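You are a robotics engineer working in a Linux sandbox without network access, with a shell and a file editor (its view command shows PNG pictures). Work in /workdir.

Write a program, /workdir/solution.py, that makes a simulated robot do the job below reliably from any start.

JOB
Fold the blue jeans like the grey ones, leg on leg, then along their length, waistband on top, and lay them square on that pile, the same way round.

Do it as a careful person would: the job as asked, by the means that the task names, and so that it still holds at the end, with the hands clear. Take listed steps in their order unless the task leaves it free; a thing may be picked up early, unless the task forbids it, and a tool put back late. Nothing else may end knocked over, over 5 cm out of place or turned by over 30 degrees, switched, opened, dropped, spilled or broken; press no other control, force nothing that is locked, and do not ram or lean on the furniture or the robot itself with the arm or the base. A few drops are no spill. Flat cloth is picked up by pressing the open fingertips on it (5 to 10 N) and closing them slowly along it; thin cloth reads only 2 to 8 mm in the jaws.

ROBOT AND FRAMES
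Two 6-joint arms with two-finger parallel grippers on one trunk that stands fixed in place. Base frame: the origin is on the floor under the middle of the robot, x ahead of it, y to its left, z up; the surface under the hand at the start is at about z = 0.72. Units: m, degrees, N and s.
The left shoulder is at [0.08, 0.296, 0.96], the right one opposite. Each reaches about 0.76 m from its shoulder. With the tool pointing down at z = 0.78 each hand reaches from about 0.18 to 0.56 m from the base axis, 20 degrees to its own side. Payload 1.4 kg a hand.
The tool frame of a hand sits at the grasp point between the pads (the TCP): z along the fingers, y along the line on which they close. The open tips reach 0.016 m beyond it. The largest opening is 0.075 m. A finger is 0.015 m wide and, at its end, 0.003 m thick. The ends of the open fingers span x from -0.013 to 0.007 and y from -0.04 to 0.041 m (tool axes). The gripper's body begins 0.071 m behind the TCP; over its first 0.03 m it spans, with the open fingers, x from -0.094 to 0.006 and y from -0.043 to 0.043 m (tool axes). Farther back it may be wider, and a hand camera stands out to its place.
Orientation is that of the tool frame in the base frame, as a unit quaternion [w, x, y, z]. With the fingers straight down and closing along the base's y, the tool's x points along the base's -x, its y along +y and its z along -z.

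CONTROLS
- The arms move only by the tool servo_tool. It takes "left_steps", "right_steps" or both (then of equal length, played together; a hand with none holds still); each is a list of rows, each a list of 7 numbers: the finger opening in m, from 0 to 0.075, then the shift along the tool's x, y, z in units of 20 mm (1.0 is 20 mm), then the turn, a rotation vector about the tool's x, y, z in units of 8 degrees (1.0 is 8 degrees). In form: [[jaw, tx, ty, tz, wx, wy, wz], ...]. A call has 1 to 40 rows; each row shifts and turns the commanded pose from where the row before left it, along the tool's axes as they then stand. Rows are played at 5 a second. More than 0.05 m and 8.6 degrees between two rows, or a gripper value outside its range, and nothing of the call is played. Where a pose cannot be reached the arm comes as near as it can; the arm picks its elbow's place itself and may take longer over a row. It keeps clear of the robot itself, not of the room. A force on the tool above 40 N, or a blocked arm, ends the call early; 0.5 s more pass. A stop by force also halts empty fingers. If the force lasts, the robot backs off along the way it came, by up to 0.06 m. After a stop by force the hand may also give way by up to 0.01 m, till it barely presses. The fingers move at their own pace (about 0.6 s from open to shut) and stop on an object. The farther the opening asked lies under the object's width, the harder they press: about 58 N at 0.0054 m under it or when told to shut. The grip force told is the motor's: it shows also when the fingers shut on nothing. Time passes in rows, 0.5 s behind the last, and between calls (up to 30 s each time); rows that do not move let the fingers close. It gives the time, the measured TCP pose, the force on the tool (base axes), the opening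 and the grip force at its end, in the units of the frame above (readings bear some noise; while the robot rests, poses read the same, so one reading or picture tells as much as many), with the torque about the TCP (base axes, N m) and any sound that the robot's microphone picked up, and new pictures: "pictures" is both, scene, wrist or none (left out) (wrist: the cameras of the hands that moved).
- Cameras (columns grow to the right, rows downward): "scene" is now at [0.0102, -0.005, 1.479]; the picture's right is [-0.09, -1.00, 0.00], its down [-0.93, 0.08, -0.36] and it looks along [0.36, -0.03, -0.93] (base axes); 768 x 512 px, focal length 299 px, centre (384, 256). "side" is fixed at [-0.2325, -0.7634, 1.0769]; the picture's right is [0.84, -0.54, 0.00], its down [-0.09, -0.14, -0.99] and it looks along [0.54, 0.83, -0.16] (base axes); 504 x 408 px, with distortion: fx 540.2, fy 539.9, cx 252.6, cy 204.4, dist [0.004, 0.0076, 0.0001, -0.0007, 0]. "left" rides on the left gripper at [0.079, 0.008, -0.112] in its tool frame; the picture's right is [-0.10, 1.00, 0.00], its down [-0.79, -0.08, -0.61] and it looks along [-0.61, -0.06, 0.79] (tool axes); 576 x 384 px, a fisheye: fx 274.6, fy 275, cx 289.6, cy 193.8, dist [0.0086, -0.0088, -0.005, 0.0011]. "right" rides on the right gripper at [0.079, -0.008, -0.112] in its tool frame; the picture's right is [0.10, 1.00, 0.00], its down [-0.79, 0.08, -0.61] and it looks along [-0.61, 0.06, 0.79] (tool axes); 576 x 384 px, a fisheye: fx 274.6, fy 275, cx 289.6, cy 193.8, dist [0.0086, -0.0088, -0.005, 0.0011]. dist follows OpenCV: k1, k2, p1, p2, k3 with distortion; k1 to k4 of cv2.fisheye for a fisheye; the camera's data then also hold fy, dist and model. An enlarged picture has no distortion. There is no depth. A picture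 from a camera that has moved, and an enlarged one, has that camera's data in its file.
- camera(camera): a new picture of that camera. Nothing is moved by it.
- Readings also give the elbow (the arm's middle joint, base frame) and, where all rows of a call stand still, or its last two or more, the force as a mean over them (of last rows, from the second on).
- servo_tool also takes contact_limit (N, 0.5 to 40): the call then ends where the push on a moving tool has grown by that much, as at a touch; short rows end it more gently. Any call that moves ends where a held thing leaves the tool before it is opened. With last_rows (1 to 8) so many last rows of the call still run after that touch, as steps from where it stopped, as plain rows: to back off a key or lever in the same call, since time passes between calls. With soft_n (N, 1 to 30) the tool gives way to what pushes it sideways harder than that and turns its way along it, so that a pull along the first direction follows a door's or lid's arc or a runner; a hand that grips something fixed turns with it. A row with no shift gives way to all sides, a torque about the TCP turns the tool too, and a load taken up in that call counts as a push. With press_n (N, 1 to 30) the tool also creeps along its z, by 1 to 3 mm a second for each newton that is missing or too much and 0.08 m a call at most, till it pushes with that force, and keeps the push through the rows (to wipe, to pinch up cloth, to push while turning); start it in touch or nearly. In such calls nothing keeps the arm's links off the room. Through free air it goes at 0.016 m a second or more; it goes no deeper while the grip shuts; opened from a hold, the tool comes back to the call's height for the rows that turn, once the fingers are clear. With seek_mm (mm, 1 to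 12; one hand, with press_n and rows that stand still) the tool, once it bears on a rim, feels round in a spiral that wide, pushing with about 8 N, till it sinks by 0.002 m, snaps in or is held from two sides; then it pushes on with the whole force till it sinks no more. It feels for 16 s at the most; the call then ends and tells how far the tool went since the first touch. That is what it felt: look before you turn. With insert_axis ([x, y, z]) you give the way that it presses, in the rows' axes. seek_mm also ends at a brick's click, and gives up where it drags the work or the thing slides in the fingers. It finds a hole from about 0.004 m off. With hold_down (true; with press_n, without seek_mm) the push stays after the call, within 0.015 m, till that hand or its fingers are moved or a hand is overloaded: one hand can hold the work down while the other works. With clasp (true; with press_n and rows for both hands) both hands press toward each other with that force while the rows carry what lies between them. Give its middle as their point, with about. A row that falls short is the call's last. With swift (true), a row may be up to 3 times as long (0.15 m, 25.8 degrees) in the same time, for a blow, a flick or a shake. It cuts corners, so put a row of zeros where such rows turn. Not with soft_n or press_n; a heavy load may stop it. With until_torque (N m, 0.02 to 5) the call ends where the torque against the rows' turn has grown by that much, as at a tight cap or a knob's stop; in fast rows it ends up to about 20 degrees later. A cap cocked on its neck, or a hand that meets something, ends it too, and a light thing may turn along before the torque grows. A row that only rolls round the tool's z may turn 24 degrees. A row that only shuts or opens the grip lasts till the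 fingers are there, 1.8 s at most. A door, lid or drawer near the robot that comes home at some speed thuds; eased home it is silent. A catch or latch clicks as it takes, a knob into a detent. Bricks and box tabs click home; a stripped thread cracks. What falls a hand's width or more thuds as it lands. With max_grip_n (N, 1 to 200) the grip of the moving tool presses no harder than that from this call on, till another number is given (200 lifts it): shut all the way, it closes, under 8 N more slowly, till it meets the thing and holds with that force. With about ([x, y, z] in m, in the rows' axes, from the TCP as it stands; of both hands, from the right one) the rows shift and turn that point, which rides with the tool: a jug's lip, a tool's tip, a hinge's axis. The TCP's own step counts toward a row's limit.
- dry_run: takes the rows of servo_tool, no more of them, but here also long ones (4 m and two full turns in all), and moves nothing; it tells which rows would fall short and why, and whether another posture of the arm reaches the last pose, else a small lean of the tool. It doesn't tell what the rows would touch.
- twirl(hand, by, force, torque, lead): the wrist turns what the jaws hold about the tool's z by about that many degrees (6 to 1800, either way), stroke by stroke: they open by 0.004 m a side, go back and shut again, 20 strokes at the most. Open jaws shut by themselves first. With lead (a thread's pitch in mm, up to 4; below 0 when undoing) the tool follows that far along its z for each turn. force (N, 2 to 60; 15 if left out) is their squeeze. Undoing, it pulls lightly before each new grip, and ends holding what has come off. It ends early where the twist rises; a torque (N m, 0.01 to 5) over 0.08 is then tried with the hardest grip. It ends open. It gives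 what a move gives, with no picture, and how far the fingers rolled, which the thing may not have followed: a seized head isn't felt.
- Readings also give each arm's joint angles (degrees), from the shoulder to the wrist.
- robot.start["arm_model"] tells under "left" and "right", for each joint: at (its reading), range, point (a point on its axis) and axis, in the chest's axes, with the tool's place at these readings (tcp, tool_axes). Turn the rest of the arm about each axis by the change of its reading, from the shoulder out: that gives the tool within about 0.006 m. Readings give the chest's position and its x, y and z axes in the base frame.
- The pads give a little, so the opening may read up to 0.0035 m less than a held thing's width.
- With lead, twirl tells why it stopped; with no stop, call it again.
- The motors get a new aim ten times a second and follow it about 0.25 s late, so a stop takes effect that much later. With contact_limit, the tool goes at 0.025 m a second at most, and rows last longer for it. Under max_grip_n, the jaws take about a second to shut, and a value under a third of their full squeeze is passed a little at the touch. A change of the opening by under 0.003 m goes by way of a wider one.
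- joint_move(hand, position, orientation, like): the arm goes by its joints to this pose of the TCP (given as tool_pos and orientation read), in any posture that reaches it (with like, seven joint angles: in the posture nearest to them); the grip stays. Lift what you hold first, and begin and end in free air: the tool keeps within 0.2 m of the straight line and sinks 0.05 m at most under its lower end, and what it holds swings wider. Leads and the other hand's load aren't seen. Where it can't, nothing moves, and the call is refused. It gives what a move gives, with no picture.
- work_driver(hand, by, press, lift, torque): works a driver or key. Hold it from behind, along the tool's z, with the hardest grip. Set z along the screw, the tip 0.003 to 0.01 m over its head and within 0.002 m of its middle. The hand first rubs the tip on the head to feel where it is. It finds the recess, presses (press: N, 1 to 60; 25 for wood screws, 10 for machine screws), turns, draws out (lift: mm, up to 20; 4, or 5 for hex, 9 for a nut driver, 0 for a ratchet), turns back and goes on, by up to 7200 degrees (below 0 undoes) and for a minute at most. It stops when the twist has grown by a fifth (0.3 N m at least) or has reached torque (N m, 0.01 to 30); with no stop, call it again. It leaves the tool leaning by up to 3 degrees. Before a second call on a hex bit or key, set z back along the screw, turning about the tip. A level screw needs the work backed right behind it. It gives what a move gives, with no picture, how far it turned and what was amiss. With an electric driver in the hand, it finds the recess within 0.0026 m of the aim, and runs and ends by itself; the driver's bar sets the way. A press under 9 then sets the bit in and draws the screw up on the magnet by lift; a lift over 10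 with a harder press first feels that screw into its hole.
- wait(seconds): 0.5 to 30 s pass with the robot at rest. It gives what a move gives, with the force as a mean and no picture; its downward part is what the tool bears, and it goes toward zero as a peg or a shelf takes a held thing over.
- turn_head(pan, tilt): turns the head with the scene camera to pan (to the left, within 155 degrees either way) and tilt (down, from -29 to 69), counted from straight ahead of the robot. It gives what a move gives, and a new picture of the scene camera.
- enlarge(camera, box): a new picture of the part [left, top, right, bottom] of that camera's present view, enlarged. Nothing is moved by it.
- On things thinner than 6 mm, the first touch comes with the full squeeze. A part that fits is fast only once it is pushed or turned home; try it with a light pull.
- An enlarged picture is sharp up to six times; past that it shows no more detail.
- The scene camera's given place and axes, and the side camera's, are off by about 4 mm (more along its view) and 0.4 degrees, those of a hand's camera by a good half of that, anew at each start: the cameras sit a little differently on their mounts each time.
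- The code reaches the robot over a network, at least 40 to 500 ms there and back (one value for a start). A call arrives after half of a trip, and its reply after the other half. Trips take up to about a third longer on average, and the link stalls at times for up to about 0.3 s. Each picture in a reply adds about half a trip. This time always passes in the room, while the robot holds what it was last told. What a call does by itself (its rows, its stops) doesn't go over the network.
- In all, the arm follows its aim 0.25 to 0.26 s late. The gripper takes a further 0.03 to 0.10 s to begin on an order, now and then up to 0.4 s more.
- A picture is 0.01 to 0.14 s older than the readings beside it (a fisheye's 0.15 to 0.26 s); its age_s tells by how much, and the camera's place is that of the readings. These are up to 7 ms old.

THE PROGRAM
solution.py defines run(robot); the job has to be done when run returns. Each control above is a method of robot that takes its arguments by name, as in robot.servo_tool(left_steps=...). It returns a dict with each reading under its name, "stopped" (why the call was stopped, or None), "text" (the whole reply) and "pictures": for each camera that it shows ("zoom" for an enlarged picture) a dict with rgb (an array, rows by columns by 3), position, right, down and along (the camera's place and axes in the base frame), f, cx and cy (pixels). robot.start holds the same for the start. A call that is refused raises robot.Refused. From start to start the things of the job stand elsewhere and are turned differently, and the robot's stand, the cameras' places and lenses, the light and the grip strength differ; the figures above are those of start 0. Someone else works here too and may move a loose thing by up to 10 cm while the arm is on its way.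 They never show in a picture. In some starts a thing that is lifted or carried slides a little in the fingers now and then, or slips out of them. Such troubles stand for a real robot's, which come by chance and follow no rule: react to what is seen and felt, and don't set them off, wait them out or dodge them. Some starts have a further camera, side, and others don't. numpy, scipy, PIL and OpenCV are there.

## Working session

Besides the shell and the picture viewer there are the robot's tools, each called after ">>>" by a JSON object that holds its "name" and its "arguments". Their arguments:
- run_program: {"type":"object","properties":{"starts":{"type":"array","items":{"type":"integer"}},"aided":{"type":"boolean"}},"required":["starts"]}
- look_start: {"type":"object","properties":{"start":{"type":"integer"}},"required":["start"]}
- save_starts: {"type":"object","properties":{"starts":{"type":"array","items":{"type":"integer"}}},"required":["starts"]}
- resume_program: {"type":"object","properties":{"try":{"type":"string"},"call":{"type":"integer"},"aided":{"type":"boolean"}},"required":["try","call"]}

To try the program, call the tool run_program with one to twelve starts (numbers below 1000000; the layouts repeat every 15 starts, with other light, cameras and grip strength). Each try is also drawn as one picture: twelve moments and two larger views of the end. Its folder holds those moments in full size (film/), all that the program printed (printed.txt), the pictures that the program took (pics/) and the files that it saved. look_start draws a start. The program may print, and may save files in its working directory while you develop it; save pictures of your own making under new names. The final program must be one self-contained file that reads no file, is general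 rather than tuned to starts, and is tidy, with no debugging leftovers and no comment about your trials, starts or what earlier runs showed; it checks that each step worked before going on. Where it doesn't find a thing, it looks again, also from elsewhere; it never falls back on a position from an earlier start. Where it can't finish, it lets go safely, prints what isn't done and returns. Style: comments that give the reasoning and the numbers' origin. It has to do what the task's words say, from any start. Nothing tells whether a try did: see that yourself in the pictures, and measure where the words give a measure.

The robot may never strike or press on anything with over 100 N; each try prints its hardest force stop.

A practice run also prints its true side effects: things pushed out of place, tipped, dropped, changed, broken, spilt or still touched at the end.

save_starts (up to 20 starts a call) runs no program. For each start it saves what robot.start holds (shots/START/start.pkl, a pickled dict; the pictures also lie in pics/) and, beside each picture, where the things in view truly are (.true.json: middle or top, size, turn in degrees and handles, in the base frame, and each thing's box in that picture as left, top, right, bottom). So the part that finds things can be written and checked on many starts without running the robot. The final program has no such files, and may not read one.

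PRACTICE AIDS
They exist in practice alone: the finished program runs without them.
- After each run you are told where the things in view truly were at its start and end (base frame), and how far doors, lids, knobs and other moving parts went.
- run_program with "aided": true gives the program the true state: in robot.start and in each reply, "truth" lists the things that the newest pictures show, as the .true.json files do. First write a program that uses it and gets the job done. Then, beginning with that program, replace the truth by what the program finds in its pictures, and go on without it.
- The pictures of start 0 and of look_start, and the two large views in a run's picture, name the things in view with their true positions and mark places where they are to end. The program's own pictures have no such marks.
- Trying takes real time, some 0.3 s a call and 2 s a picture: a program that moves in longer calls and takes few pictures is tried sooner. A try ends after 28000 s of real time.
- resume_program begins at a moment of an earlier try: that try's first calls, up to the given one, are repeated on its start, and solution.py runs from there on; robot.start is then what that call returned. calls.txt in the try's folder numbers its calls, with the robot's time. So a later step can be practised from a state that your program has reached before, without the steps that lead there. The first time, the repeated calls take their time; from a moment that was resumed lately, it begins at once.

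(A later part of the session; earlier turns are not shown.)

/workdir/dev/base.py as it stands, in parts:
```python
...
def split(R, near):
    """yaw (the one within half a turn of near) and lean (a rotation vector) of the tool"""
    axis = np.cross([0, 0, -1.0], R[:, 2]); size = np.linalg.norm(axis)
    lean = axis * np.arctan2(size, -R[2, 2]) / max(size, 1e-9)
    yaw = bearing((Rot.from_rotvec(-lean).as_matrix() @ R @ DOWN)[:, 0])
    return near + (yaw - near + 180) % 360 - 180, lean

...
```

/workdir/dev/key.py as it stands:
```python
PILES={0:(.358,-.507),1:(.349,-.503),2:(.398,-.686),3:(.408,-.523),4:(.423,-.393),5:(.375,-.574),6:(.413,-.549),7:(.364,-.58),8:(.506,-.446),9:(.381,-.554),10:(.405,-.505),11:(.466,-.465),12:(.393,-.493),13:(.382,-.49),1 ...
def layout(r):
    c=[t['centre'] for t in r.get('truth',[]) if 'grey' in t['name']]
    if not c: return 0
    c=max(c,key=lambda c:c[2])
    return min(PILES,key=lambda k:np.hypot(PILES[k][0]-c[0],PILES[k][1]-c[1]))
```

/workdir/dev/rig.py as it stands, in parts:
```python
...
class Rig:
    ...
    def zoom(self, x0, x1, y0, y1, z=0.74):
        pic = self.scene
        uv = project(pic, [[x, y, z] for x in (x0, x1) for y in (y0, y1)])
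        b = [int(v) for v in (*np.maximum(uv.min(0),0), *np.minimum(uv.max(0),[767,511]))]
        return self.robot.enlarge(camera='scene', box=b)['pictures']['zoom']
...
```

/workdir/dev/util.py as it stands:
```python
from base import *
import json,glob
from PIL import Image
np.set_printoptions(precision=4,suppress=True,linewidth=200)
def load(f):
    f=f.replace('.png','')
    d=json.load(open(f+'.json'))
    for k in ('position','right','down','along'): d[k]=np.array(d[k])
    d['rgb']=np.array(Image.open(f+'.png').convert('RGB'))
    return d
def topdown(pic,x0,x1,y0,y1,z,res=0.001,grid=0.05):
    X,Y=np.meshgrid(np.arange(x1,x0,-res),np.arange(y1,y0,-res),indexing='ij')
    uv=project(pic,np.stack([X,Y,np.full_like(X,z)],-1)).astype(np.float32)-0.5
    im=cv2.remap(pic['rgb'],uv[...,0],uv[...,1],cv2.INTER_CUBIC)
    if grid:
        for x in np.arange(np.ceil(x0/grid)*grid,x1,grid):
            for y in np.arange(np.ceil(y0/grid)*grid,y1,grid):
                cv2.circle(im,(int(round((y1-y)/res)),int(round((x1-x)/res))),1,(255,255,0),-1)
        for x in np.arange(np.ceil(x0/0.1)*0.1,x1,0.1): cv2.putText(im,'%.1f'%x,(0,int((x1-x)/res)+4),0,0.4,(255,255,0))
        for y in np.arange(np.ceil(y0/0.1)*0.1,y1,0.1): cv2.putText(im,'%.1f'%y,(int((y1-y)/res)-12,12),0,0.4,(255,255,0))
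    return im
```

View /workdir/pics/m.png

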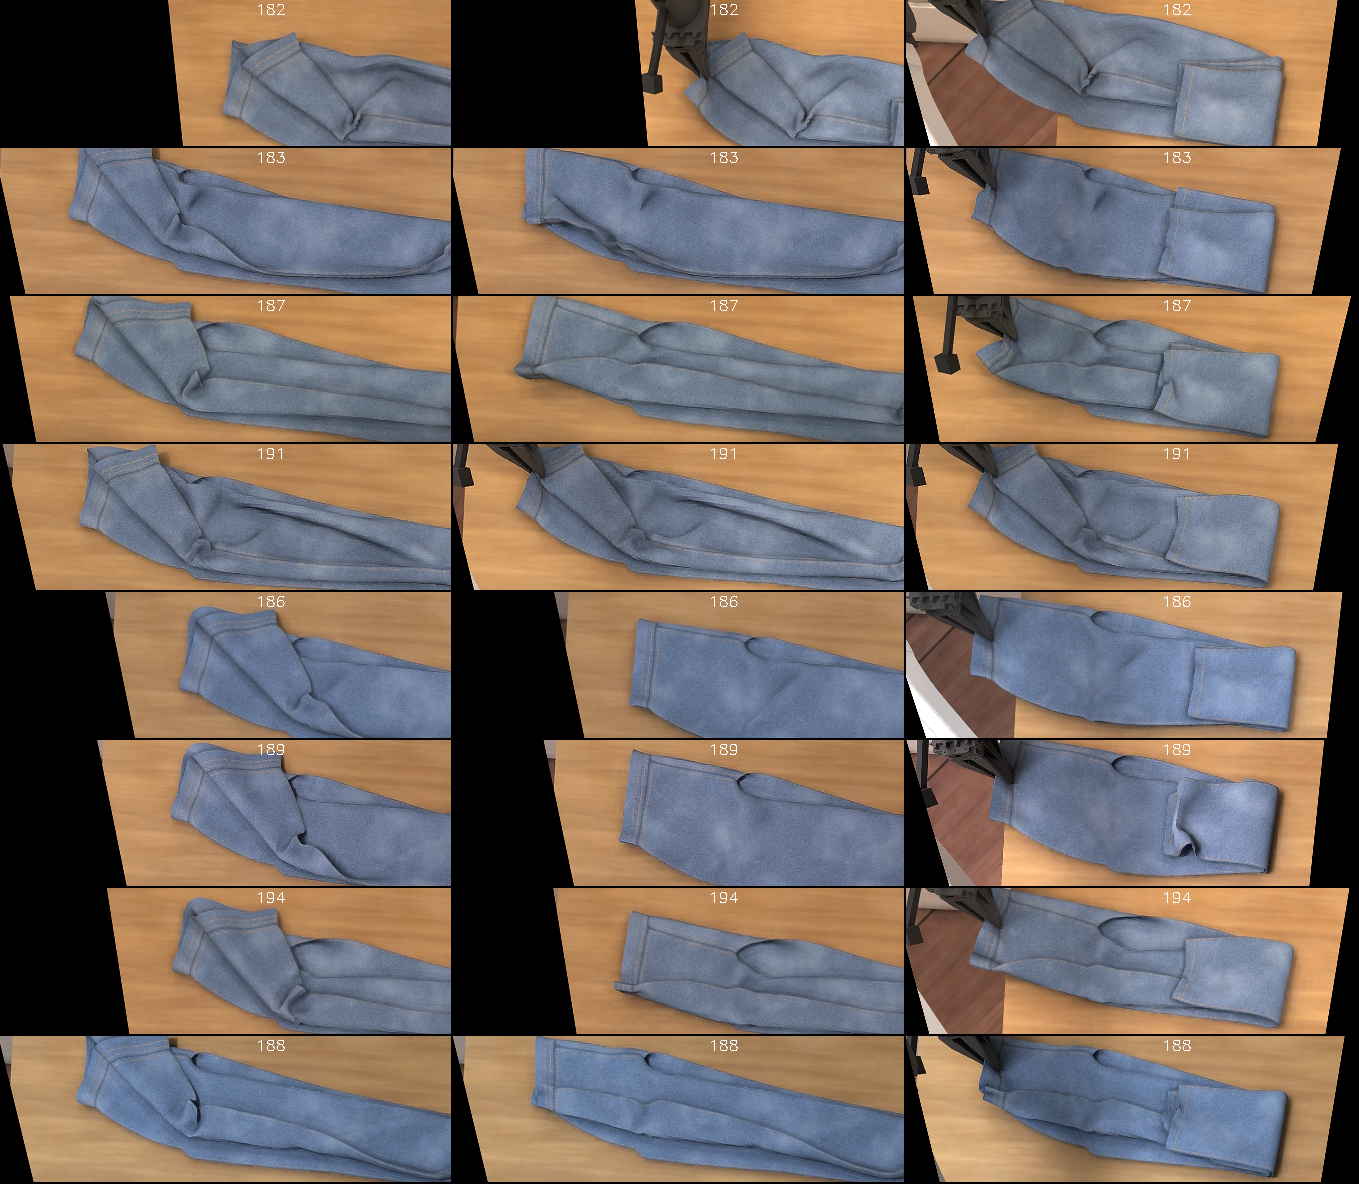

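```bash
cd /workdir/dev; python3 stages.py 032 0.0012 180,184,185,190,187,188,194,183 1 0; grep -E "band|flap|corner score|ear " ../runs/032_*/log.txt | cut -c9-150
```

```text
032_start180/log.txt:  band 12.814833 0.091
032_start180/log.txt:  corner score 2.9419
032_start180/log.txt:  corner score 2.9333
032_start180/log.txt:  ear [0.425  0.2288 0.738 ] -80.6174 tip [0.4485 0.2276 0.738 ] wrist [0.4634 0.2291 0.738 ]
032_start180/log.txt:  flap left 0.014744997 0.032
032_start180/log.txt:  flap right 0.18863249 0.027
032_start180/log.txt:  near far 0.2118 0.3913 end [0.2087 0.399 ] t 0.2936 short 16.3487 flip 180
032_start182/log.txt:  band 2.920135 0.01
032_start182/log.txt:  flap left 0.14022589 0.049
032_start182/log.txt:  flap right 0.14520407 0.049
032_start182/log.txt:  near far 0.2949 0.5007 end [0.2919 0.5024] t 0.3898 short 17.0489 flip 180
032_start183/log.txt:  band 18.073792 0.094
032_start183/log.txt:  corner score 2.97
032_start183/log.txt:  corner score 2.9538
032_start183/log.txt:  ear [0.499  0.2305 0.738 ] -84.0745 tip [0.5262 0.2303 0.738 ] wrist [0.5473 0.2305 0.738 ]
032_start183/log.txt:  flap left 0.03716445 0.028
032_start183/log.txt:  flap right 0.23045039 0.031
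032_start183/log.txt:  near far 0.2793 0.4601 end [0.2759 0.4308] t 0.3617 short 14.8136 flip 0
032_start184/log.txt:  band 14.721134 0.115
032_start184/log.txt:  corner score 2.9209
032_start184/log.txt:  corner score 2.94
032_start184/log.txt:  ear [0.4636 0.3172 0.738 ] -85.0343 tip [0.485 0.314 0.738] wrist [0.4988 0.3162 0.738 ]
032_start184/log.txt:  flap left 0.09213424 0.054
032_start184/log.txt:  flap right 0.011519432 0.032
032_start184/log.txt:  near far 0.2362 0.4241 end [0.2341 0.4285] t 0.3221 short 0.0 flip 0
032_start185/log.txt:  band 10.9616585 0.1
032_start185/log.txt:  corner score 2.9419
032_start185/log.txt:  corner score 2.9609
032_start185/log.txt:  ear [0.4296 0.1564 0.738 ] -80.5508 tip [0.453  0.1563 0.738 ] wrist [0.4615 0.1597 0.738 ]
032_start185/log.txt:  flap left 0.14339232 0.029
032_start185/log.txt:  flap right 0.011649132 0.032
032_start185/log.txt:  near far 0.2206 0.3992 end [0.2136 0.411 ] t 0.3019 short 0.0 flip 0
032_start186/log.txt:  band 6.938567 0.045
032_start186/log.txt:  corner score 2.9533
032_start186/log.txt:  corner score 2.9342
032_start186/log.txt:  ear [0.4546 0.2435 0.738 ] -82.2153 tip [0.4845 0.187  0.738 ] wrist [0.4846 0.186  0.738 ]
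032_start186/log.txt:  flap left 0.013386488 0.06
032_start186/log.txt:  flap right 0.03279376 0.028
032_start186/log.txt:  near far 0.2872 0.4812 end [0.2811 0.4879] t 0.3762 short 18.7831 flip 180
032_start187/log.txt:  band 13.877383 0.071
032_start187/log.txt:  corner score 2.9584
032_start187/log.txt:  corner score 2.96
032_start187/log.txt:  ear [0.4025 0.1706 0.738 ] -91.5319 tip [0.427  0.1139 0.738 ] wrist [0.4331 0.1187 0.738 ]
032_start187/log.txt:  band 1.7963276 0.01
032_start187/log.txt:  flap left 0.16408324 0.024
032_start187/log.txt:  flap right 0.15070724 0.042
032_start187/log.txt:  near far 0.2219 0.3932 end [0.2252 0.4071] t 0.2996 short 14.0666 flip 0
032_start188/log.txt:  band 19.34222 0.096
032_start188/log.txt:  corner score 2.9296
032_start188/log.txt:  corner score 2.9076
032_start188/log.txt:  ear [0.537  0.2584 0.738 ] -77.5282 tip [0.5645 0.2634 0.738 ] wrist [0.5767 0.2641 0.738 ]
032_start188/log.txt:  flap left 0.16425586 0.037
032_start188/log.txt:  flap right 0.13808274 0.027
032_start188/log.txt:  near far 0.3282 0.4995 end [0.3257 0.5134] t 0.4058 short 0.0 flip 0
032_start189/log.txt:  band 18.776089 0.122
032_start189/log.txt:  corner score 2.95
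032_start189/log.txt:  corner score 2.9359
032_start189/log.txt:  ear [0.4553 0.1588 0.738 ] -84.0139 tip [0.4776 0.1571 0.738 ] wrist [0.4848 0.1649 0.738 ]
032_start189/log.txt:  flap left 0.011997461 0.068
032_start189/log.txt:  flap right 0.013562202 0.033
032_start189/log.txt:  near far 0.2785 0.4823 end [0.279  0.4812] t 0.3724 short 21.5044 flip 0
032_start190/log.txt:  band 14.336945 0.103
032_start190/log.txt:  corner score 2.9495
032_start190/log.txt:  corner score 2.9767
032_start190/log.txt:  ear [0.4385 0.2356 0.738 ] -79.6495 tip [0.463 0.235 0.738] wrist [0.4614 0.2327 0.738 ]
032_start190/log.txt:  flap left 0.08185673 0.048
032_start190/log.txt:  flap right 0.013389587 0.033
032_start190/log.txt:  near far 0.2168 0.3968 end [0.2143 0.4077] t 0.2988 short 0.0 flip 0
032_start191/log.txt:  band 5.838028 0.033
032_start191/log.txt:  flap left 0.06306791 0.047
032_start191/log.txt:  flap right 0.19103765 0.026
032_start191/log.txt:  near far 0.3081 0.4981 end [0.305  0.5164] t 0.3951 short 0.0 flip 0
032_start194/log.txt:  band 16.849796 0.117
032_start194/log.txt:  corner score 2.9633
032_start194/log.txt:  corner score 2.9867
032_start194/log.txt:  ear [0.4533 0.0962 0.738 ] -79.615 tip [0.4768 0.0954 0.738 ] wrist [0.4733 0.1039 0.738 ]
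032_start194/log.txt:  flap left 0.095057726 0.069
032_start194/log.txt:  flap right 0.15675592 0.027
032_start194/log.txt:  near far 0.2825 0.4468 end [0.2804 0.455 ] t 0.3566 short 18.4893 flip 180
```

View /workdir/pics/m.png

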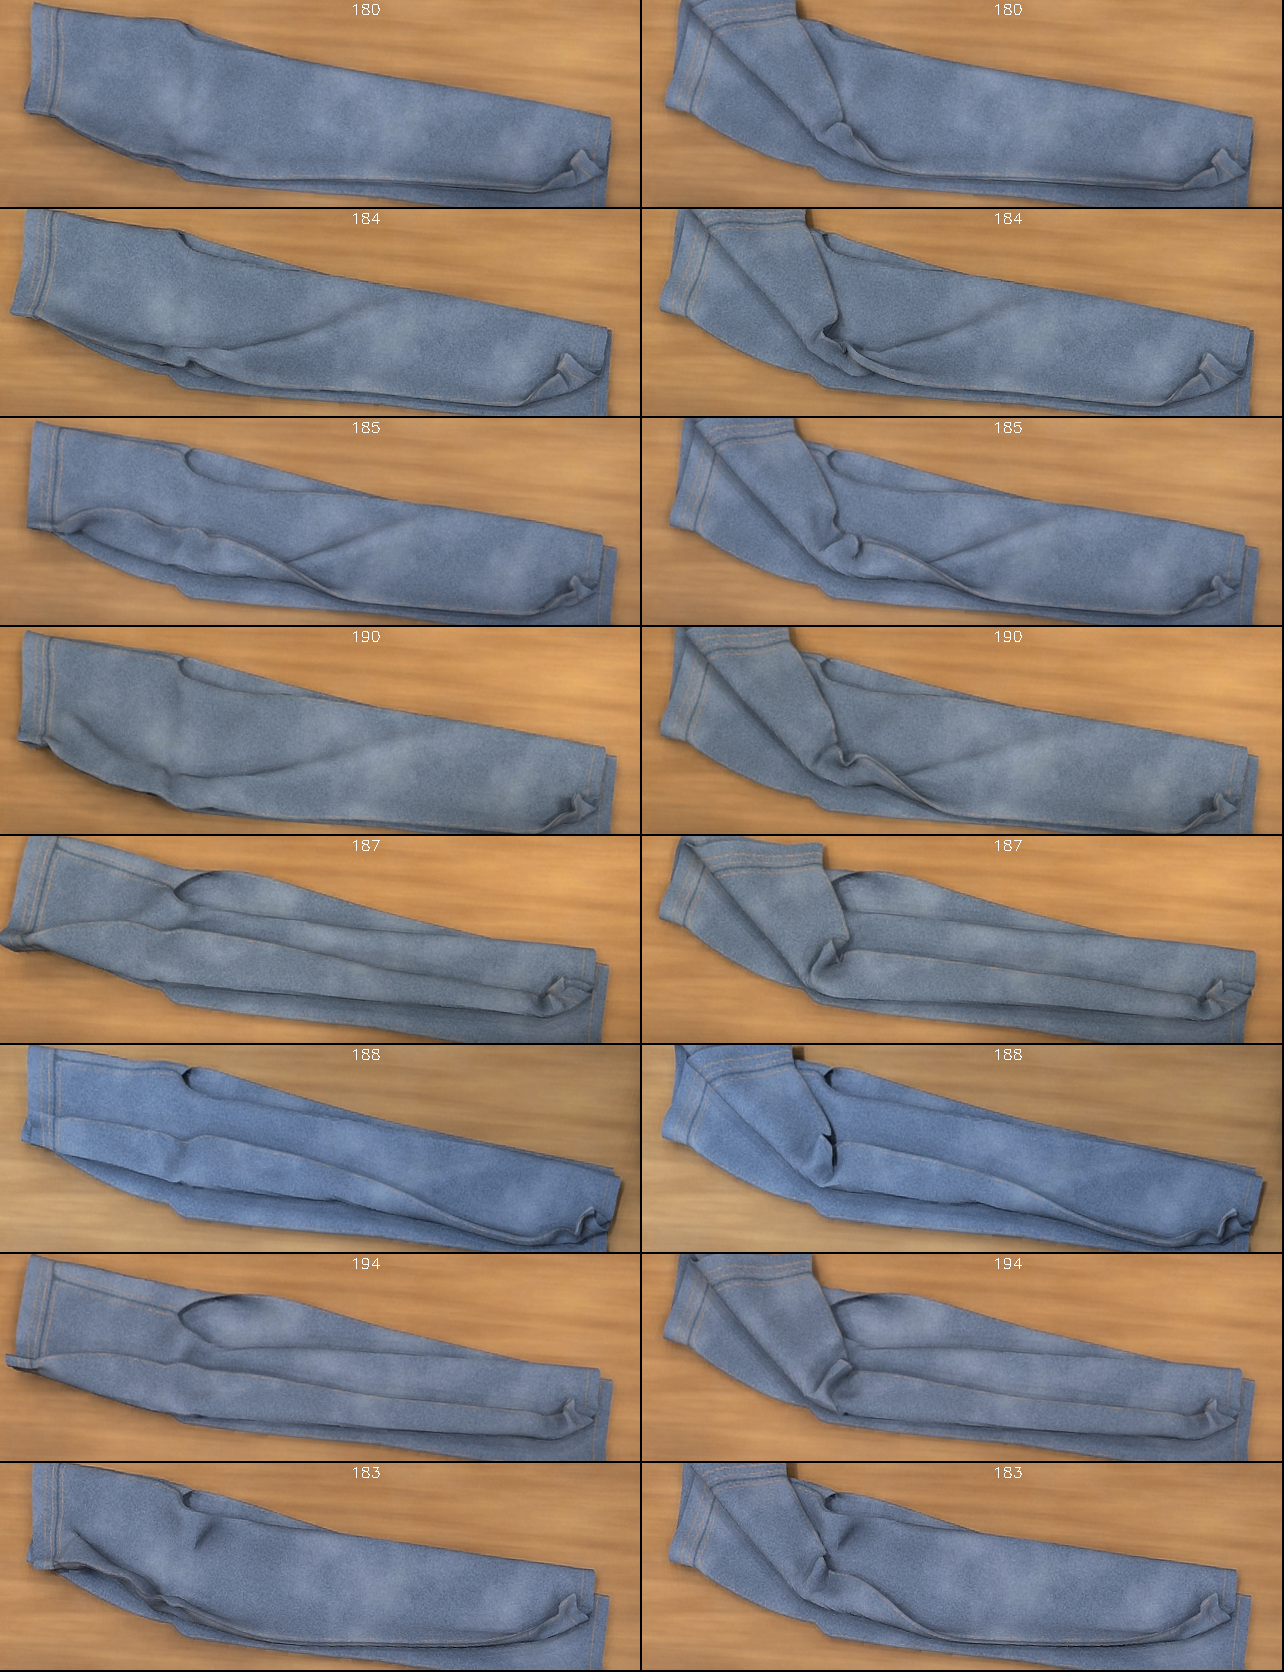

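```bash
cd /workdir/dev; cat wc.py; grep -n -A32 "flap right" ../runs/032_start183/log.txt | cut -c1-170; ls ../runs/032_start183/pics/*.png | xargs -n1 basename | tr '\n' ' '; for s in 180 184 187 191 194 189; do echo $s; grep -A5 "flap right" ../runs/032_start$s/log.txt | grep -E "settle|  w " | cut -c1-170; done
```

```text
# wc.py run starts hand n : the first n pictures of that hand after the first zoom
from util import *
import sys
rows=[]; n=int(sys.argv[4])
for s in sys.argv[2].split(','):
    fs=sorted(glob.glob(f'/workdir/runs/{sys.argv[1]}_start{s}/pics/*.png')); z=[i for i,f in enumerate(fs) if f.endswith('zoom.png')][int(sys.argv[5]) if len(sys.argv)>5 else 0]
    ims=[np.array(Image.open(f).convert('RGB'))[70:310,130:450] for f in fs[z:] if f.endswith(sys.argv[3]+'.png')][:n]
    ims=[np.ascontiguousarray(a) for a in ims]; cv2.putText(ims[0],s,(4,20),0,0.7,(255,255,255),2)
    rows.append(np.hstack(ims+[ims[0]*0]*(n-len(ims))))
Image.fromarray(np.vstack(rows)).save('/workdir/pics/m.png')
39:  flap right 0.23045039 0.031
40-  settle l [0.014] F [-0.9  0.2  6.5] tq 0.20 trim 0.0 err [-1. -0. -6.] lean 13
41-  settle l [0.0025] F [4.6 0.8 6.5] tq 0.16 trim 0.0 err [-1.  2. -6.] lean 13
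42-  w ['left'] [0.0118] [2.1] [0.0117] [60.6]
43-  MISS ['left']
44-  settle l [-0.0125] F [1.3 0.5 6.7] tq 0.15 trim 0.0 err [-2.  4. -6.] lean 13
45-  settle l [-0.001] F [-1.   0.4  5.3] tq 0.09 trim 0.0 err [-2.  1. -6.] lean 12
46-  w ['left'] [0.0113] [2.9] [0.0112] [59.9]
47-  MISS ['left']
48-  settle l [-0.0025] F [2.3 0.6 5.7] tq 0.18 trim 0.1 err [-2.  4. -6.] lean 13
49-  w ['left'] [0.0117] [2.1] [0.0116] [60.2]
50-  MISS ['left']
51-  settle l [-0.001] F [ 1.3 -0.1  6.3] tq 0.10 trim 0.1 err [-2.  3. -6.] lean 13
52-  w ['left'] [0.0114] [0.9] [0.0113] [59.9]
53-  MISS ['left']
54-  settle l [0.0005] F [-2.8 -1.2  6.7] tq 0.14 trim 0.1 err [-3.  2. -5.] lean 13
55-  w ['left'] [0.0112] [2.] [0.011] [59.9]
56-  gap 0.091
57-  extra 0.180 head -97.6
58-  settle r [0.0025] F [ 1.1 -1.4  7.1] tq 0.08 trim 0.0 err [-5. -0. -3.] lean 12
59-  w ['right'] [0.0077] [7.3] [0.0023] [60.4]
60-  MISS ['right']
61-  settle r [-0.006] F [-0.4  0.7  8.8] tq 0.20 trim 0.3 err [-5. -1. -3.] lean 12
62-  settle r [-0.0025] F [-0.2 -1.4  7.8] tq 0.17 trim 0.3 err [-6.  0. -3.] lean 12
63-  w ['right'] [0.0024] [8.9] [0.0024] [60.1]
64-  MISS ['right']
65-  settle r [-0.005] F [-0.3  1.1  9.5] tq 0.21 trim 0.3 err [-6. -0. -3.] lean 12
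66-  w ['right'] [0.0062] [8.5] [0.0019] [60.2]
67-  MISS ['right']
68-  settle r [-0.008] F [-1.3  0.1 10.3] tq 0.15 trim 0.3 err [-7. -1. -3.] lean 12
69-  settle r [-0.001] F [ 0.8 -1.5  9.5] tq 0.12 trim 0.3 err [-6.  0. -3.] lean 12
70-  w ['right'] [0.0028] [9.4] [0.0028] [49.6]
71-hems   t=205.4 R [0.355 0.045 0.739] err [-4. -4.  4.] [-1.  1.  0.] F [-6.7 -8.3  3.7] w 0.0028 
000_left.png 000_right.png 000_scene.png 000_side.png 001_scene.png 003_scene.png 007_left.png 007_right.png 009_left.png 009_right.png 012_left.png 012_right.png 015_right.png 016_left.png 016_right.png 022_left.png 023_left.png 035_scene.png 036_zoom.png 038_left.png 041_left.png 042_left.png 045_left.png 045_scene.png 046_left.png 046_scene.png 050_scene.png 051_zoom.png 055_left.png 057_left.png 059_left.png 064_left.png 066_left.png 068_left.png 073_left.png 074_left.png 079_left.png 080_left.png 085_left.png 086_left.png 091_right.png 093_right.png 097_right.png 100_right.png 101_right.png 106_right.png 107_right.png 112_right.png 114_right.png 115_right.png 122_scene.png 123_zoom.png 124_left.png 124_scene.png 127_scene.png 128_zoom.png 131_right.png 133_right.png 134_right.png 137_right.png 137_scene.png 138_right.png 138_scene.png 139_right.png 139_scene.png 142_right.png 142_scene.png 145_right.png 145_scene.png 148_scene.png 149_zoom.png 180
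  settle l [0.0095] F [-0.3  0.3  6.7] tq 0.15 trim 0.0 err [-2. -2. -4.] lean 13
  settle l [0.0015] F [-1.4  0.   7.5] tq 0.21 trim 0.0 err [-4.  1. -4.] lean 13
  w ['left'] [0.0059] [3.4] [0.0059] [15.2]
184
  settle l [-0.0015] F [-5.3 -1.9  6.1] tq 0.14 trim 0.0 err [-4. -2. -2.] lean 13
  w ['left'] [0.007] [3.2] [0.0066] [9.1]
  settle r [-0.0005] F [1.4 0.3 6.4] tq 0.11 trim 0.0 err [-5. -1. -4.] lean 12
187
  settle l [-0.0125] F [-0.7  0.6  7. ] tq 0.15 trim 0.0 err [-5. -2. -3.] lean 13
  settle l [0.] F [1.  1.2 7.1] tq 0.21 trim 0.0 err [-7. -2. -3.] lean 13
  w ['left'] [0.0096] [8.5] [0.0092] [46.9]
  settle l [-0.0135] F [0.2 0.2 6.3] tq 0.16 trim 0.0 err [-4.  1. -3.] lean 13
191
  settle l [-0.0075] F [3.5 0.9 6.2] tq 0.16 trim 0.0 err [-2. -1. -4.] lean 13
  settle l [-0.0015] F [0.6 0.3 6.7] tq 0.12 trim 0.0 err [-3. -2. -4.] lean 13
  w ['left'] [0.008] [3.4] [0.0081] [34.8]
  settle l [-0.0215] F [5.  1.4 7.4] tq 0.17 trim 0.0 err [-2.  3. -4.] lean 13
194
  settle l [-0.002] F [0.7 0.8 7. ] tq 0.15 trim 0.0 err [-3. -0. -3.] lean 13
  w ['left'] [0.0073] [11.1] [0.0068] [9.7]
  settle r [0.001] F [1.6 0.7 7.6] tq 0.18 trim 0.0 err [-3.  2. -2.] lean 12
189
  settle l [-0.0025] F [-1.   1.   7.6] tq 0.16 trim 0.0 err [-2. -1. -3.] lean 13
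  w ['left'] [0.0071] [6.3] [0.0066] [7.7]
  settle r [0.004] F [-0.5 -1.5  5.4] tq 0.05 trim 0.0 err [-5.  1. -5.] lean 12
```

```bash
cd /workdir/dev; python3 - <<'E'
from util import *
def crop(s,n,h='left'):
    a=np.array(Image.open(f'/workdir/runs/032_start{s}/pics/{n:03d}_{h}.png').convert('RGB'))[110:290,170:410]
    a=cv2.resize(a,None,fx=1.45,fy=1.45,interpolation=cv2.INTER_CUBIC); cv2.putText(a,f'{s} {n}',(4,20),0,0.6,(255,255,255),2); return a
rows=[np.hstack([crop(183,n) for n in (57,59,66,68)]),np.hstack([crop(183,n) for n in (73,74,85,86)])]
import re
pr=[]
for s in (180,184,185,186,189,190):
    fs=sorted(glob.glob(f'/workdir/runs/032_start{s}/pics/*.png')); z=[i for i,f in enumerate(fs) if f.endswith('zoom.png')][1]
    L=[]
    for f in fs[z+1:]:
        if f.endswith('left.png'): L.append(int(f.split('/')[-1][:3]))
        else: break
    pr+= [crop(s,n) for n in L[-2:]]
rows+=[np.hstack(pr[i:i+4]) for i in range(0,12,4)]
Image.fromarray(np.vstack(rows)).save('/workdir/pics/m.png')
E
```

```text
(no output)
```

View /workdir/pics/m.png

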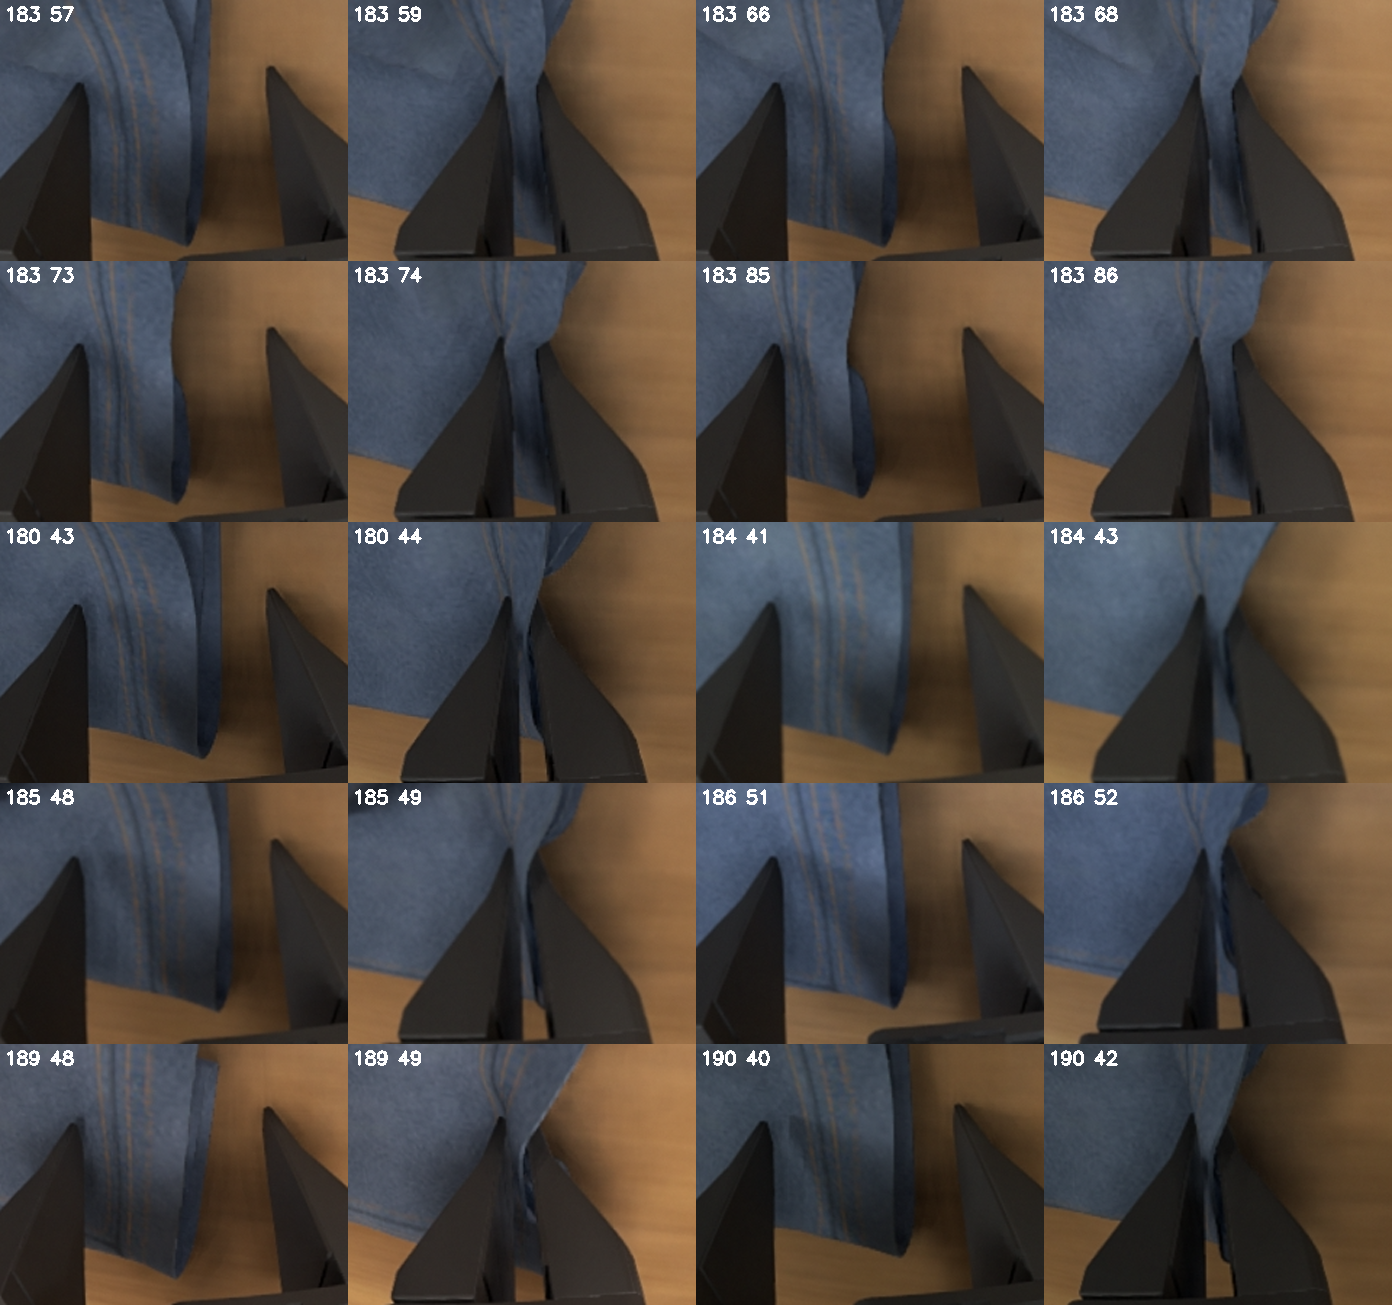

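```bash
cd /workdir/dev; python3 - <<'E'
from util import *
ims=[]
for s,n in ((183,123),(183,128)):
    p=load(f'/workdir/runs/032_start{s}/pics/{n:03d}_zoom.png')
    ims.append(topdown(p,0.25,0.58,-0.25,0.45,0.735,0.001,grid=0)[:328,:698])
a=np.hstack(ims)
b=np.hstack([cv2.resize(np.array(Image.open(f'/workdir/runs/032_start183/pics/{n}.png').convert('RGB')),(349,233)) for n in ('124_left','133_right','134_right','137_right')])
rows=[a,b]
for pair in ((191,182),(180,189)):
    ims=[]
    for s in pair:
        p=load(sorted(glob.glob(f'/workdir/runs/032_start{s}/pics/*zoom.png'))[-2])
        ims.append(topdown(p,0.2,0.53,-0.35,0.35,0.735,0.001,grid=0)[:328,:698])
    rows.append(np.hstack(ims))
Image.fromarray(np.vstack(rows)).save('/workdir/pics/m.png')
E
sed -n '71,100p' ../runs/032_start183/log.txt | cut -c1-170
```

```text
hems   t=205.4 R [0.355 0.045 0.739] err [-4. -4.  4.] [-1.  1.  0.] F [-6.7 -8.3  3.7] w 0.0028 
TRUE hems [0.388 0.08  0.731] [[0.397, 0.374, 0.753], [0.274, -0.119, 0.732], [0.421, -0.135, 0.736], [0.52, 0.36, 0.741]] 0.765
  extra -0.015 head -96.1
  pull 0.000 [[15.0, 0.0]]
  side 0.117 goal [ 0.3862 -0.1117  0.745 ] head -96.1
waist  t=221.9 L [ 0.386 -0.105  0.742] err [-1.  7. -3.] [1. 1. 0.] F [-5.4  6.9  3. ] w 0.011 
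TRUE waist [0.374 0.009 0.737] [[0.318, 0.176, 0.744], [0.274, -0.119, 0.732], [0.421, -0.135, 0.735], [0.49, 0.127, 0.729]] 0.781
carry 0.305 0.0506 0.191 -95.6
  near far 0.2793 0.4601 end [0.2759 0.4308] t 0.3617 short 14.8136 flip 0
  settle r [-0.012] F [-1.4 -1.1  9.5] tq 0.30 trim 0.0 err [-6. -1. -2.] lean 19
  settle r [-0.003] F [-0.7 -1.9  8.8] tq 0.26 trim 0.0 err [-4. -2. -2.] lean 20
  w ['right'] [0.0096] [13.7] [0.0096] [55.4]
  cant -0.0 q [ 26.3  38.4   0.  110.7  19.7  73.6  34.1]
lift   t=252.7 R [ 0.361 -0.043  1.009] err [  2.  -2. -10.] [-1. -0. -0.] F [-0.9  0.3 -5.8] w 0.0096 
over   t=260.4 R [ 0.236 -0.511  1.06 ] err [-11.   4.  -9.] [ 2.  2. -1.] F [ 3.3 -2.7  0.4] w 0.0092 
laid   t=266.4 R [ 0.493 -0.518  0.794] err [-20.  -3.   8.] [-0.  3. -3.] F [-13.1   3.6   5. ] w 0.0092 
  misfit [-0.015  0.008  0.   ] -23.4721
laid   t=280.4 R [ 0.505 -0.496  0.794] err [-18.  -7.   8.] [-1.  2. -2.] F [-11.5   1.5   3.7] w 0.0088 
  misfit [ 0.0007 -0.0046  0.    ] -16.3327
laid   t=293.6 R [ 0.498 -0.474  0.794] err [-18. -10.   8.] [-2.  3. -2.] F [-7.9  0.5  5.9] w 0.0088 
  misfit [ 0.0245 -0.002   0.    ] -8.0142
TRUE end [ 0.404 -0.502  0.792] [[0.222, -0.548, 0.764], [0.316, -0.624, 0.8], [0.549, -0.533, 0.785], [0.505, -0.4, 0.794]] 0.831
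GREY end {'name': 'folded grey jeans', 'centre': [0.409, -0.523, 0.76], 'size': [0.199, 0.264, 0.027], 'yaw': -92.0, 'tilt': 0, 'foot_top_z': [0.747, 0.774]}
GREY end {'name': 'folded grey jeans', 'centre': [0.417, -0.522, 0.733], 'size': [0.199, 0.264, 0.027], 'yaw': -95.0, 'tilt': 0, 'foot_top_z': [0.72, 0.747]}
```

View /workdir/pics/m.png

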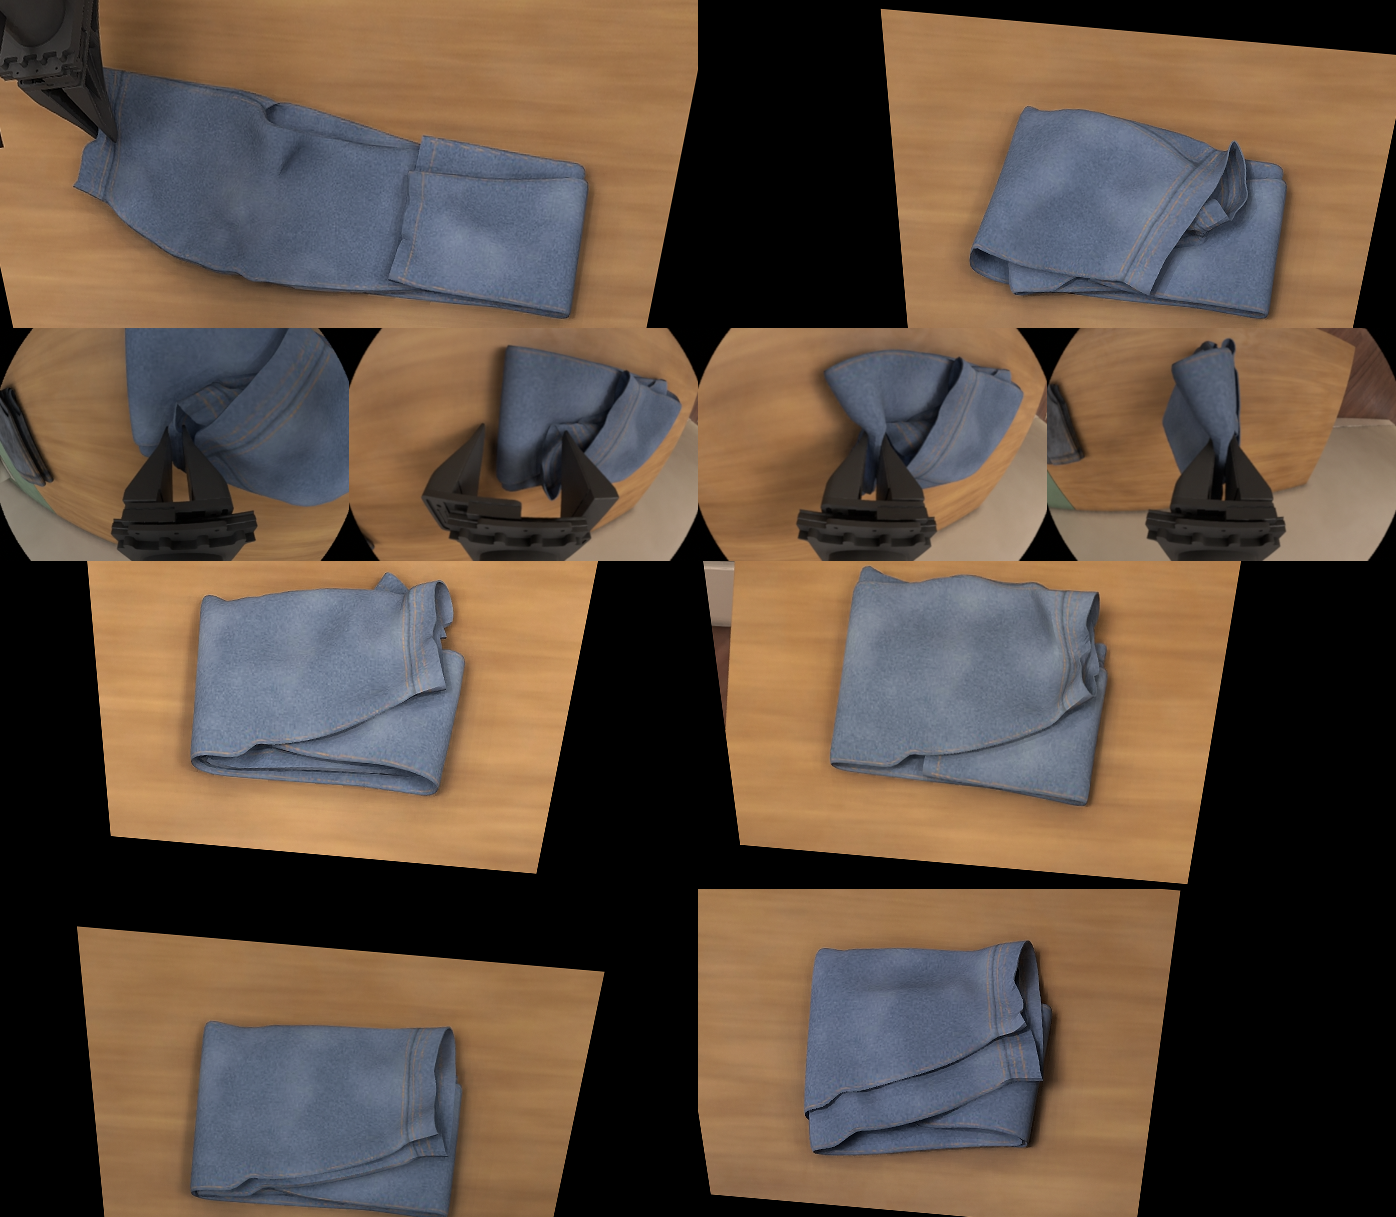

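```bash
cd /workdir/dev; cat resume.py mk.sh; sed -n '45,62p' ../runs/032_start183/calls.txt | cut -c1-150; ls ../runs | grep -v "^0[0-9][0-9]_start[0-9]*$" | head; ls ../runs/032_start183; for d in ../runs/02[4-9]_* ../runs/032_*; do awk -v d=$(basename $d) '/flap right|^strip/{f=1;buf=""} f&&/settle l/{s=$0} f&&/w \[.left.\]/{print d, s, $0} /gap/{f=0}' $d/log.txt; done | grep -v "lean [3-9][0-9]" | sed 's/  */ /g' | cut -c1-170 | grep -E "^02[5-7]"
```

```text
START0={'stopped': None, 'time': 0.0, 'left_tool_pos': [0.3442, 0.2774, 0.9312], 'left_orientation': [0.002, 0.003, 1.0, 0.002], 'left_force': [-0.4, 1.2, 0.4], 'left_ft_torque': [0.0, -0.01, -0.01], 'left_gripper_width': 0.0751, 'left_grip_force': 0.0, 'left_joint angles': [4.1, 13.1, 0.0, 100.9, 65.7, 90.2, 3.8], 'left_elbow': [0.1385, 0.2939, 1.217], 'right_tool_pos': [0.2694, -0.0283, 0.9323], 'right_orientation': [0.001, -0.009, 1.0, -0.002], 'right_force': [0.7, -0.8, 0.8], 'right_ft_torque': [-0.03, 0.03, -0.02], 'right_gripper_width': 0.075, 'right_grip_force': 0.1, 'right_joint angles': [47.1, 22.7, 0.0, 88.1, 69.3, 90.2, 46.1], 'right_elbow': [0.1426, -0.2097, 1.2047], 'chest position': [0.0002, 0.0, 0.9599], 'chest axes': [[1.0, 0.0, 0.0], [0.0, 1.0, 0.0], [0.0, 0.0, 1.0]], 'head pan, tilt': [-15.9, 67.6], 'arm_model': {'left': {'at': [4.11, 13.15, 0.0, 100.93, 65.7, 90.25, 3.79], 'range': [[-148.0, 173.0], [-88.0, 118.0], [0.0, 0.0], [2.0, 175.0], [-88.0, 88.0], [2.0, 178.0], [-118.0, 118.0]], 'point': [[0.06, 0.3, -0.0409], [0.0799, 0.2985, 0.0], [0.0799, 0.2985, 0.0], [0.1398, 0.2942, 0.2571], [0.3874, 0.2764, 0.2119], [0.427, 0.2736, 0.138], [0.3878, 0.2766, 0.1026]], 'axis': [[0.0, 0.0, -1.0], [0.0717, 0.9974, 0.0], [0.0, 0.0, 0.0], [0.0717, 0.9974, 0.0], [0.0717, 0.9974, 0.0], [0.9974, -0.0717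, 0.0037], [-0.004, -0.004, 1.0]], 'slides': [False, False, False, False, False, False, False], 'tcp': [0.3443, 0.2773, -0.0286], 'tool_axes': [[-1.0, 0.0057, -0.004], [0.0057, 1.0, 0.004], [0.004, 0.004, -1.0]]}, 'right': {'at': [47.14, 22.72, 0.0, 88.06, 69.27, 90.18, 46.1], 'range': [[-148.0, 173.0], [-88.0, 118.0], [0.0, 0.0], [2.0, 175.0], [-88.0, 88.0], [2.0, 178.0], [-118.0, 118.0]], 'point': [[0.06, -0.3, -0.0409], [0.0736, -0.2853, 0.0], [0.0736, -0.2853, 0.0], [0.1429, -0.2106, 0.2435], [0.3132, -0.027, 0.2127], [0.3401, 0.0018, 0.1386], [0.3133, -0.0272, 0.1034]], 'axis': [[0.0, 0.0, 1.0], [-0.7331, 0.6802, 0.0], [0.0, 0.0, 0.0], [-0.7331, 0.6802, 0.0], [-0.7331, 0.6802, 0.0], [-0.6802, -0.7331, 0.001], [0.0017, -0.0029, -1.0]], 'slides': [False, False, False, False, False, False, False], 'tcp': [0.2695, -0.0284, -0.0277], 'tool_axes': [[-0.9998, -0.0182, -0.0016], [-0.0181, 0.9998, -0.003], [0.0017, -0.0029, -1.0]]}}}
class Null:
    def __init__(s): s.start=START0
    def servo_tool(s,**k): return dict(START0,stopped=None,text='')
def resumed(robot):
    g=Rig(Null()); g.go(**{h:(P(0.4,0.2*SIDE[h],0.8),tool_axes()) for h in HANDS},tag=''); g.park(); g.robot=robot
    g.last=robot.wait(seconds=0.5); g.report('resume'); return g
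#!/bin/bash
cd /workdir/dev; cat base.py rig.py see.py job.py key.py $1 > ../solution.py; python3 -m py_compile ../solution.py
45 104.6 s servo_tool
46 106.3 s servo_tool
47 107.9 s servo_tool
48 109.1 s servo_tool
49 111.3 s servo_tool
50 112.8 s servo_tool
51 115.0 s servo_tool
52 118.7 s servo_tool
53 120.4 s servo_tool
54 122.0 s servo_tool
55 123.2 s servo_tool
56 125.3 s servo_tool
57 129.0 s servo_tool
58 130.7 s servo_tool
59 132.3 s servo_tool
60 133.5 s servo_tool
61 135.7 s servo_tool
62 139.4 s servo_tool
calls.txt
film
film.png
log.txt
pics
printed.txt
solution.py
027_start0 settle l [0.0025] F [0.5 1.6 7.4] tq 0.14 trim 0.0 err [-2. 2. -4.] lean 13 w ['left'] [0.0062] [4.2] [0.0062] [14.3]
027_start1 settle l [0.0005] F [-1.4 2. 5.4] tq 0.11 trim 0.2 err [-5. -1. -3.] lean 13 w ['left'] [0.0085] [4.6] [0.0084] [51.]
027_start10 settle l [0.0005] F [0.6 0.4 7.4] tq 0.15 trim 0.0 err [-3. 0. -4.] lean 13 w ['left'] [0.0053] [3.9] [0.0053] [57.]
027_start11 settle l [-0.004] F [1.2 0.9 7.4] tq 0.14 trim 0.0 err [-2. -1. -4.] lean 13 w ['left'] [0.0116] [4.] [0.0115] [56.2]
027_start13 settle l [0.] F [-1.3 1.2 8.6] tq 0.19 trim 0.0 err [-5. -1. -1.] lean 13 w ['left'] [0.0103] [5.7] [0.0091] [44.4]
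027_start14 settle l [-0.0025] F [-0.2 0.4 7.1] tq 0.19 trim 0.0 err [-3. -1. -3.] lean 13 w ['left'] [0.0059] [10.8] [0.0052] [54.]
027_start2 settle l [-0.0005] F [-1.5 0. 8.5] tq 0.24 trim 0.0 err [-4. 0. -4.] lean 13 w ['left'] [0.0108] [6.4] [0.0107] [53.5]
027_start3 settle l [-0.0005] F [0.5 0.2 5.4] tq 0.08 trim 0.0 err [-3. 0. -5.] lean 13 w ['left'] [0.0064] [2.9] [0.0063] [10.9]
027_start5 settle l [0.0005] F [0.3 0.4 5.2] tq 0.09 trim 0.0 err [-4. 0. -5.] lean 18 w ['left'] [0.0076] [7.7] [0.0063] [7.]
027_start7 settle l [0.0005] F [0.2 0.4 6.2] tq 0.15 trim 0.0 err [-5. -0. -3.] lean 13 w ['left'] [0.0059] [9.3] [0.0052] [52.2]
027_start8 settle l [0.0005] F [ 0.8 -0.6 6.5] tq 0.14 trim 0.0 err [-3. -0. -5.] lean 13 w ['left'] [0.0074] [4.7] [0.0061] [5.8]
027_start9 settle l [-0.0015] F [-1.9 1.3 6.9] tq 0.13 trim 0.0 err [-4. -1. -2.] lean 13 w ['left'] [0.012] [5.3] [0.0116] [52.1]
```

```bash
cd /workdir/dev; for s in 183 184; do sed -n '1,3p;24,47p' ../runs/032_start$s/calls.txt | tr '\n' ';'; echo; grep -E "^corner|^hems" ../runs/032_start$s/log.txt | cut -c1-60; done; cat ../runs/032_start183/pics/051_zoom.json | head -c 600; grep -l resumed exp*.py
```

```text
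1 1.3 s turn_head;2 5.7 s servo_tool;3 5.9 s camera;24 56.5 s servo_tool;25 61.7 s servo_tool;26 61.9 s camera;27 62.4 s enlarge;28 65.0 s servo_tool;29 68.2 s servo_tool;30 69.7 s servo_tool;31 71.9 s servo_tool;32 75.2 s servo_tool;33 76.9 s servo_tool;34 78.4 s servo_tool;35 82.3 s servo_tool;36 85.4 s servo_tool;37 89.6 s servo_tool;38 89.9 s camera;39 90.3 s enlarge;40 92.9 s servo_tool;41 95.1 s servo_tool;42 97.3 s servo_tool;43 98.8 s servo_tool;44 100.9 s servo_tool;45 104.6 s servo_tool;46 106.3 s servo_tool;47 107.9 s servo_tool;
corner t=82.3 L [0.41  0.354 0.735] err [-7. -1. -3.] [ 0.  
hems   t=205.4 R [0.355 0.045 0.739] err [-4. -4.  4.] [-1. 
1 1.2 s turn_head;2 6.3 s servo_tool;3 6.4 s camera;24 53.3 s servo_tool;25 54.9 s servo_tool;26 58.5 s servo_tool;27 61.4 s servo_tool;28 65.5 s servo_tool;29 65.6 s camera;30 65.8 s enlarge;31 68.2 s servo_tool;32 70.0 s servo_tool;33 72.0 s servo_tool;34 75.5 s servo_tool;35 77.2 s servo_tool;36 79.4 s servo_tool;37 82.0 s servo_tool;38 84.0 s servo_tool;39 87.1 s servo_tool;40 88.6 s servo_tool;41 93.9 s servo_tool;42 96.3 s servo_tool;43 102.4 s servo_tool;44 102.5 s camera;45 102.7 s enlarge;46 109.9 s servo_tool;47 112.3 s servo_tool;
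corner t=58.5 L [0.364 0.471 0.734] err [-7. -7. -4.] [-1.  
hems   t=93.9 R [0.31  0.159 0.74 ] err [-1. -5.  5.] [-1.  
{"position": [0.021, -0.006, 1.4884], "right": [-0.089, -0.996, 0.0], "down": [-0.8627, 0.0771, -0.4999], "along": [0.4979, -0.0445, -0.8661], "f": 701.7, "cx": 437.4, "cy": 176.8, "age_s": 0.046}exp11.py
```

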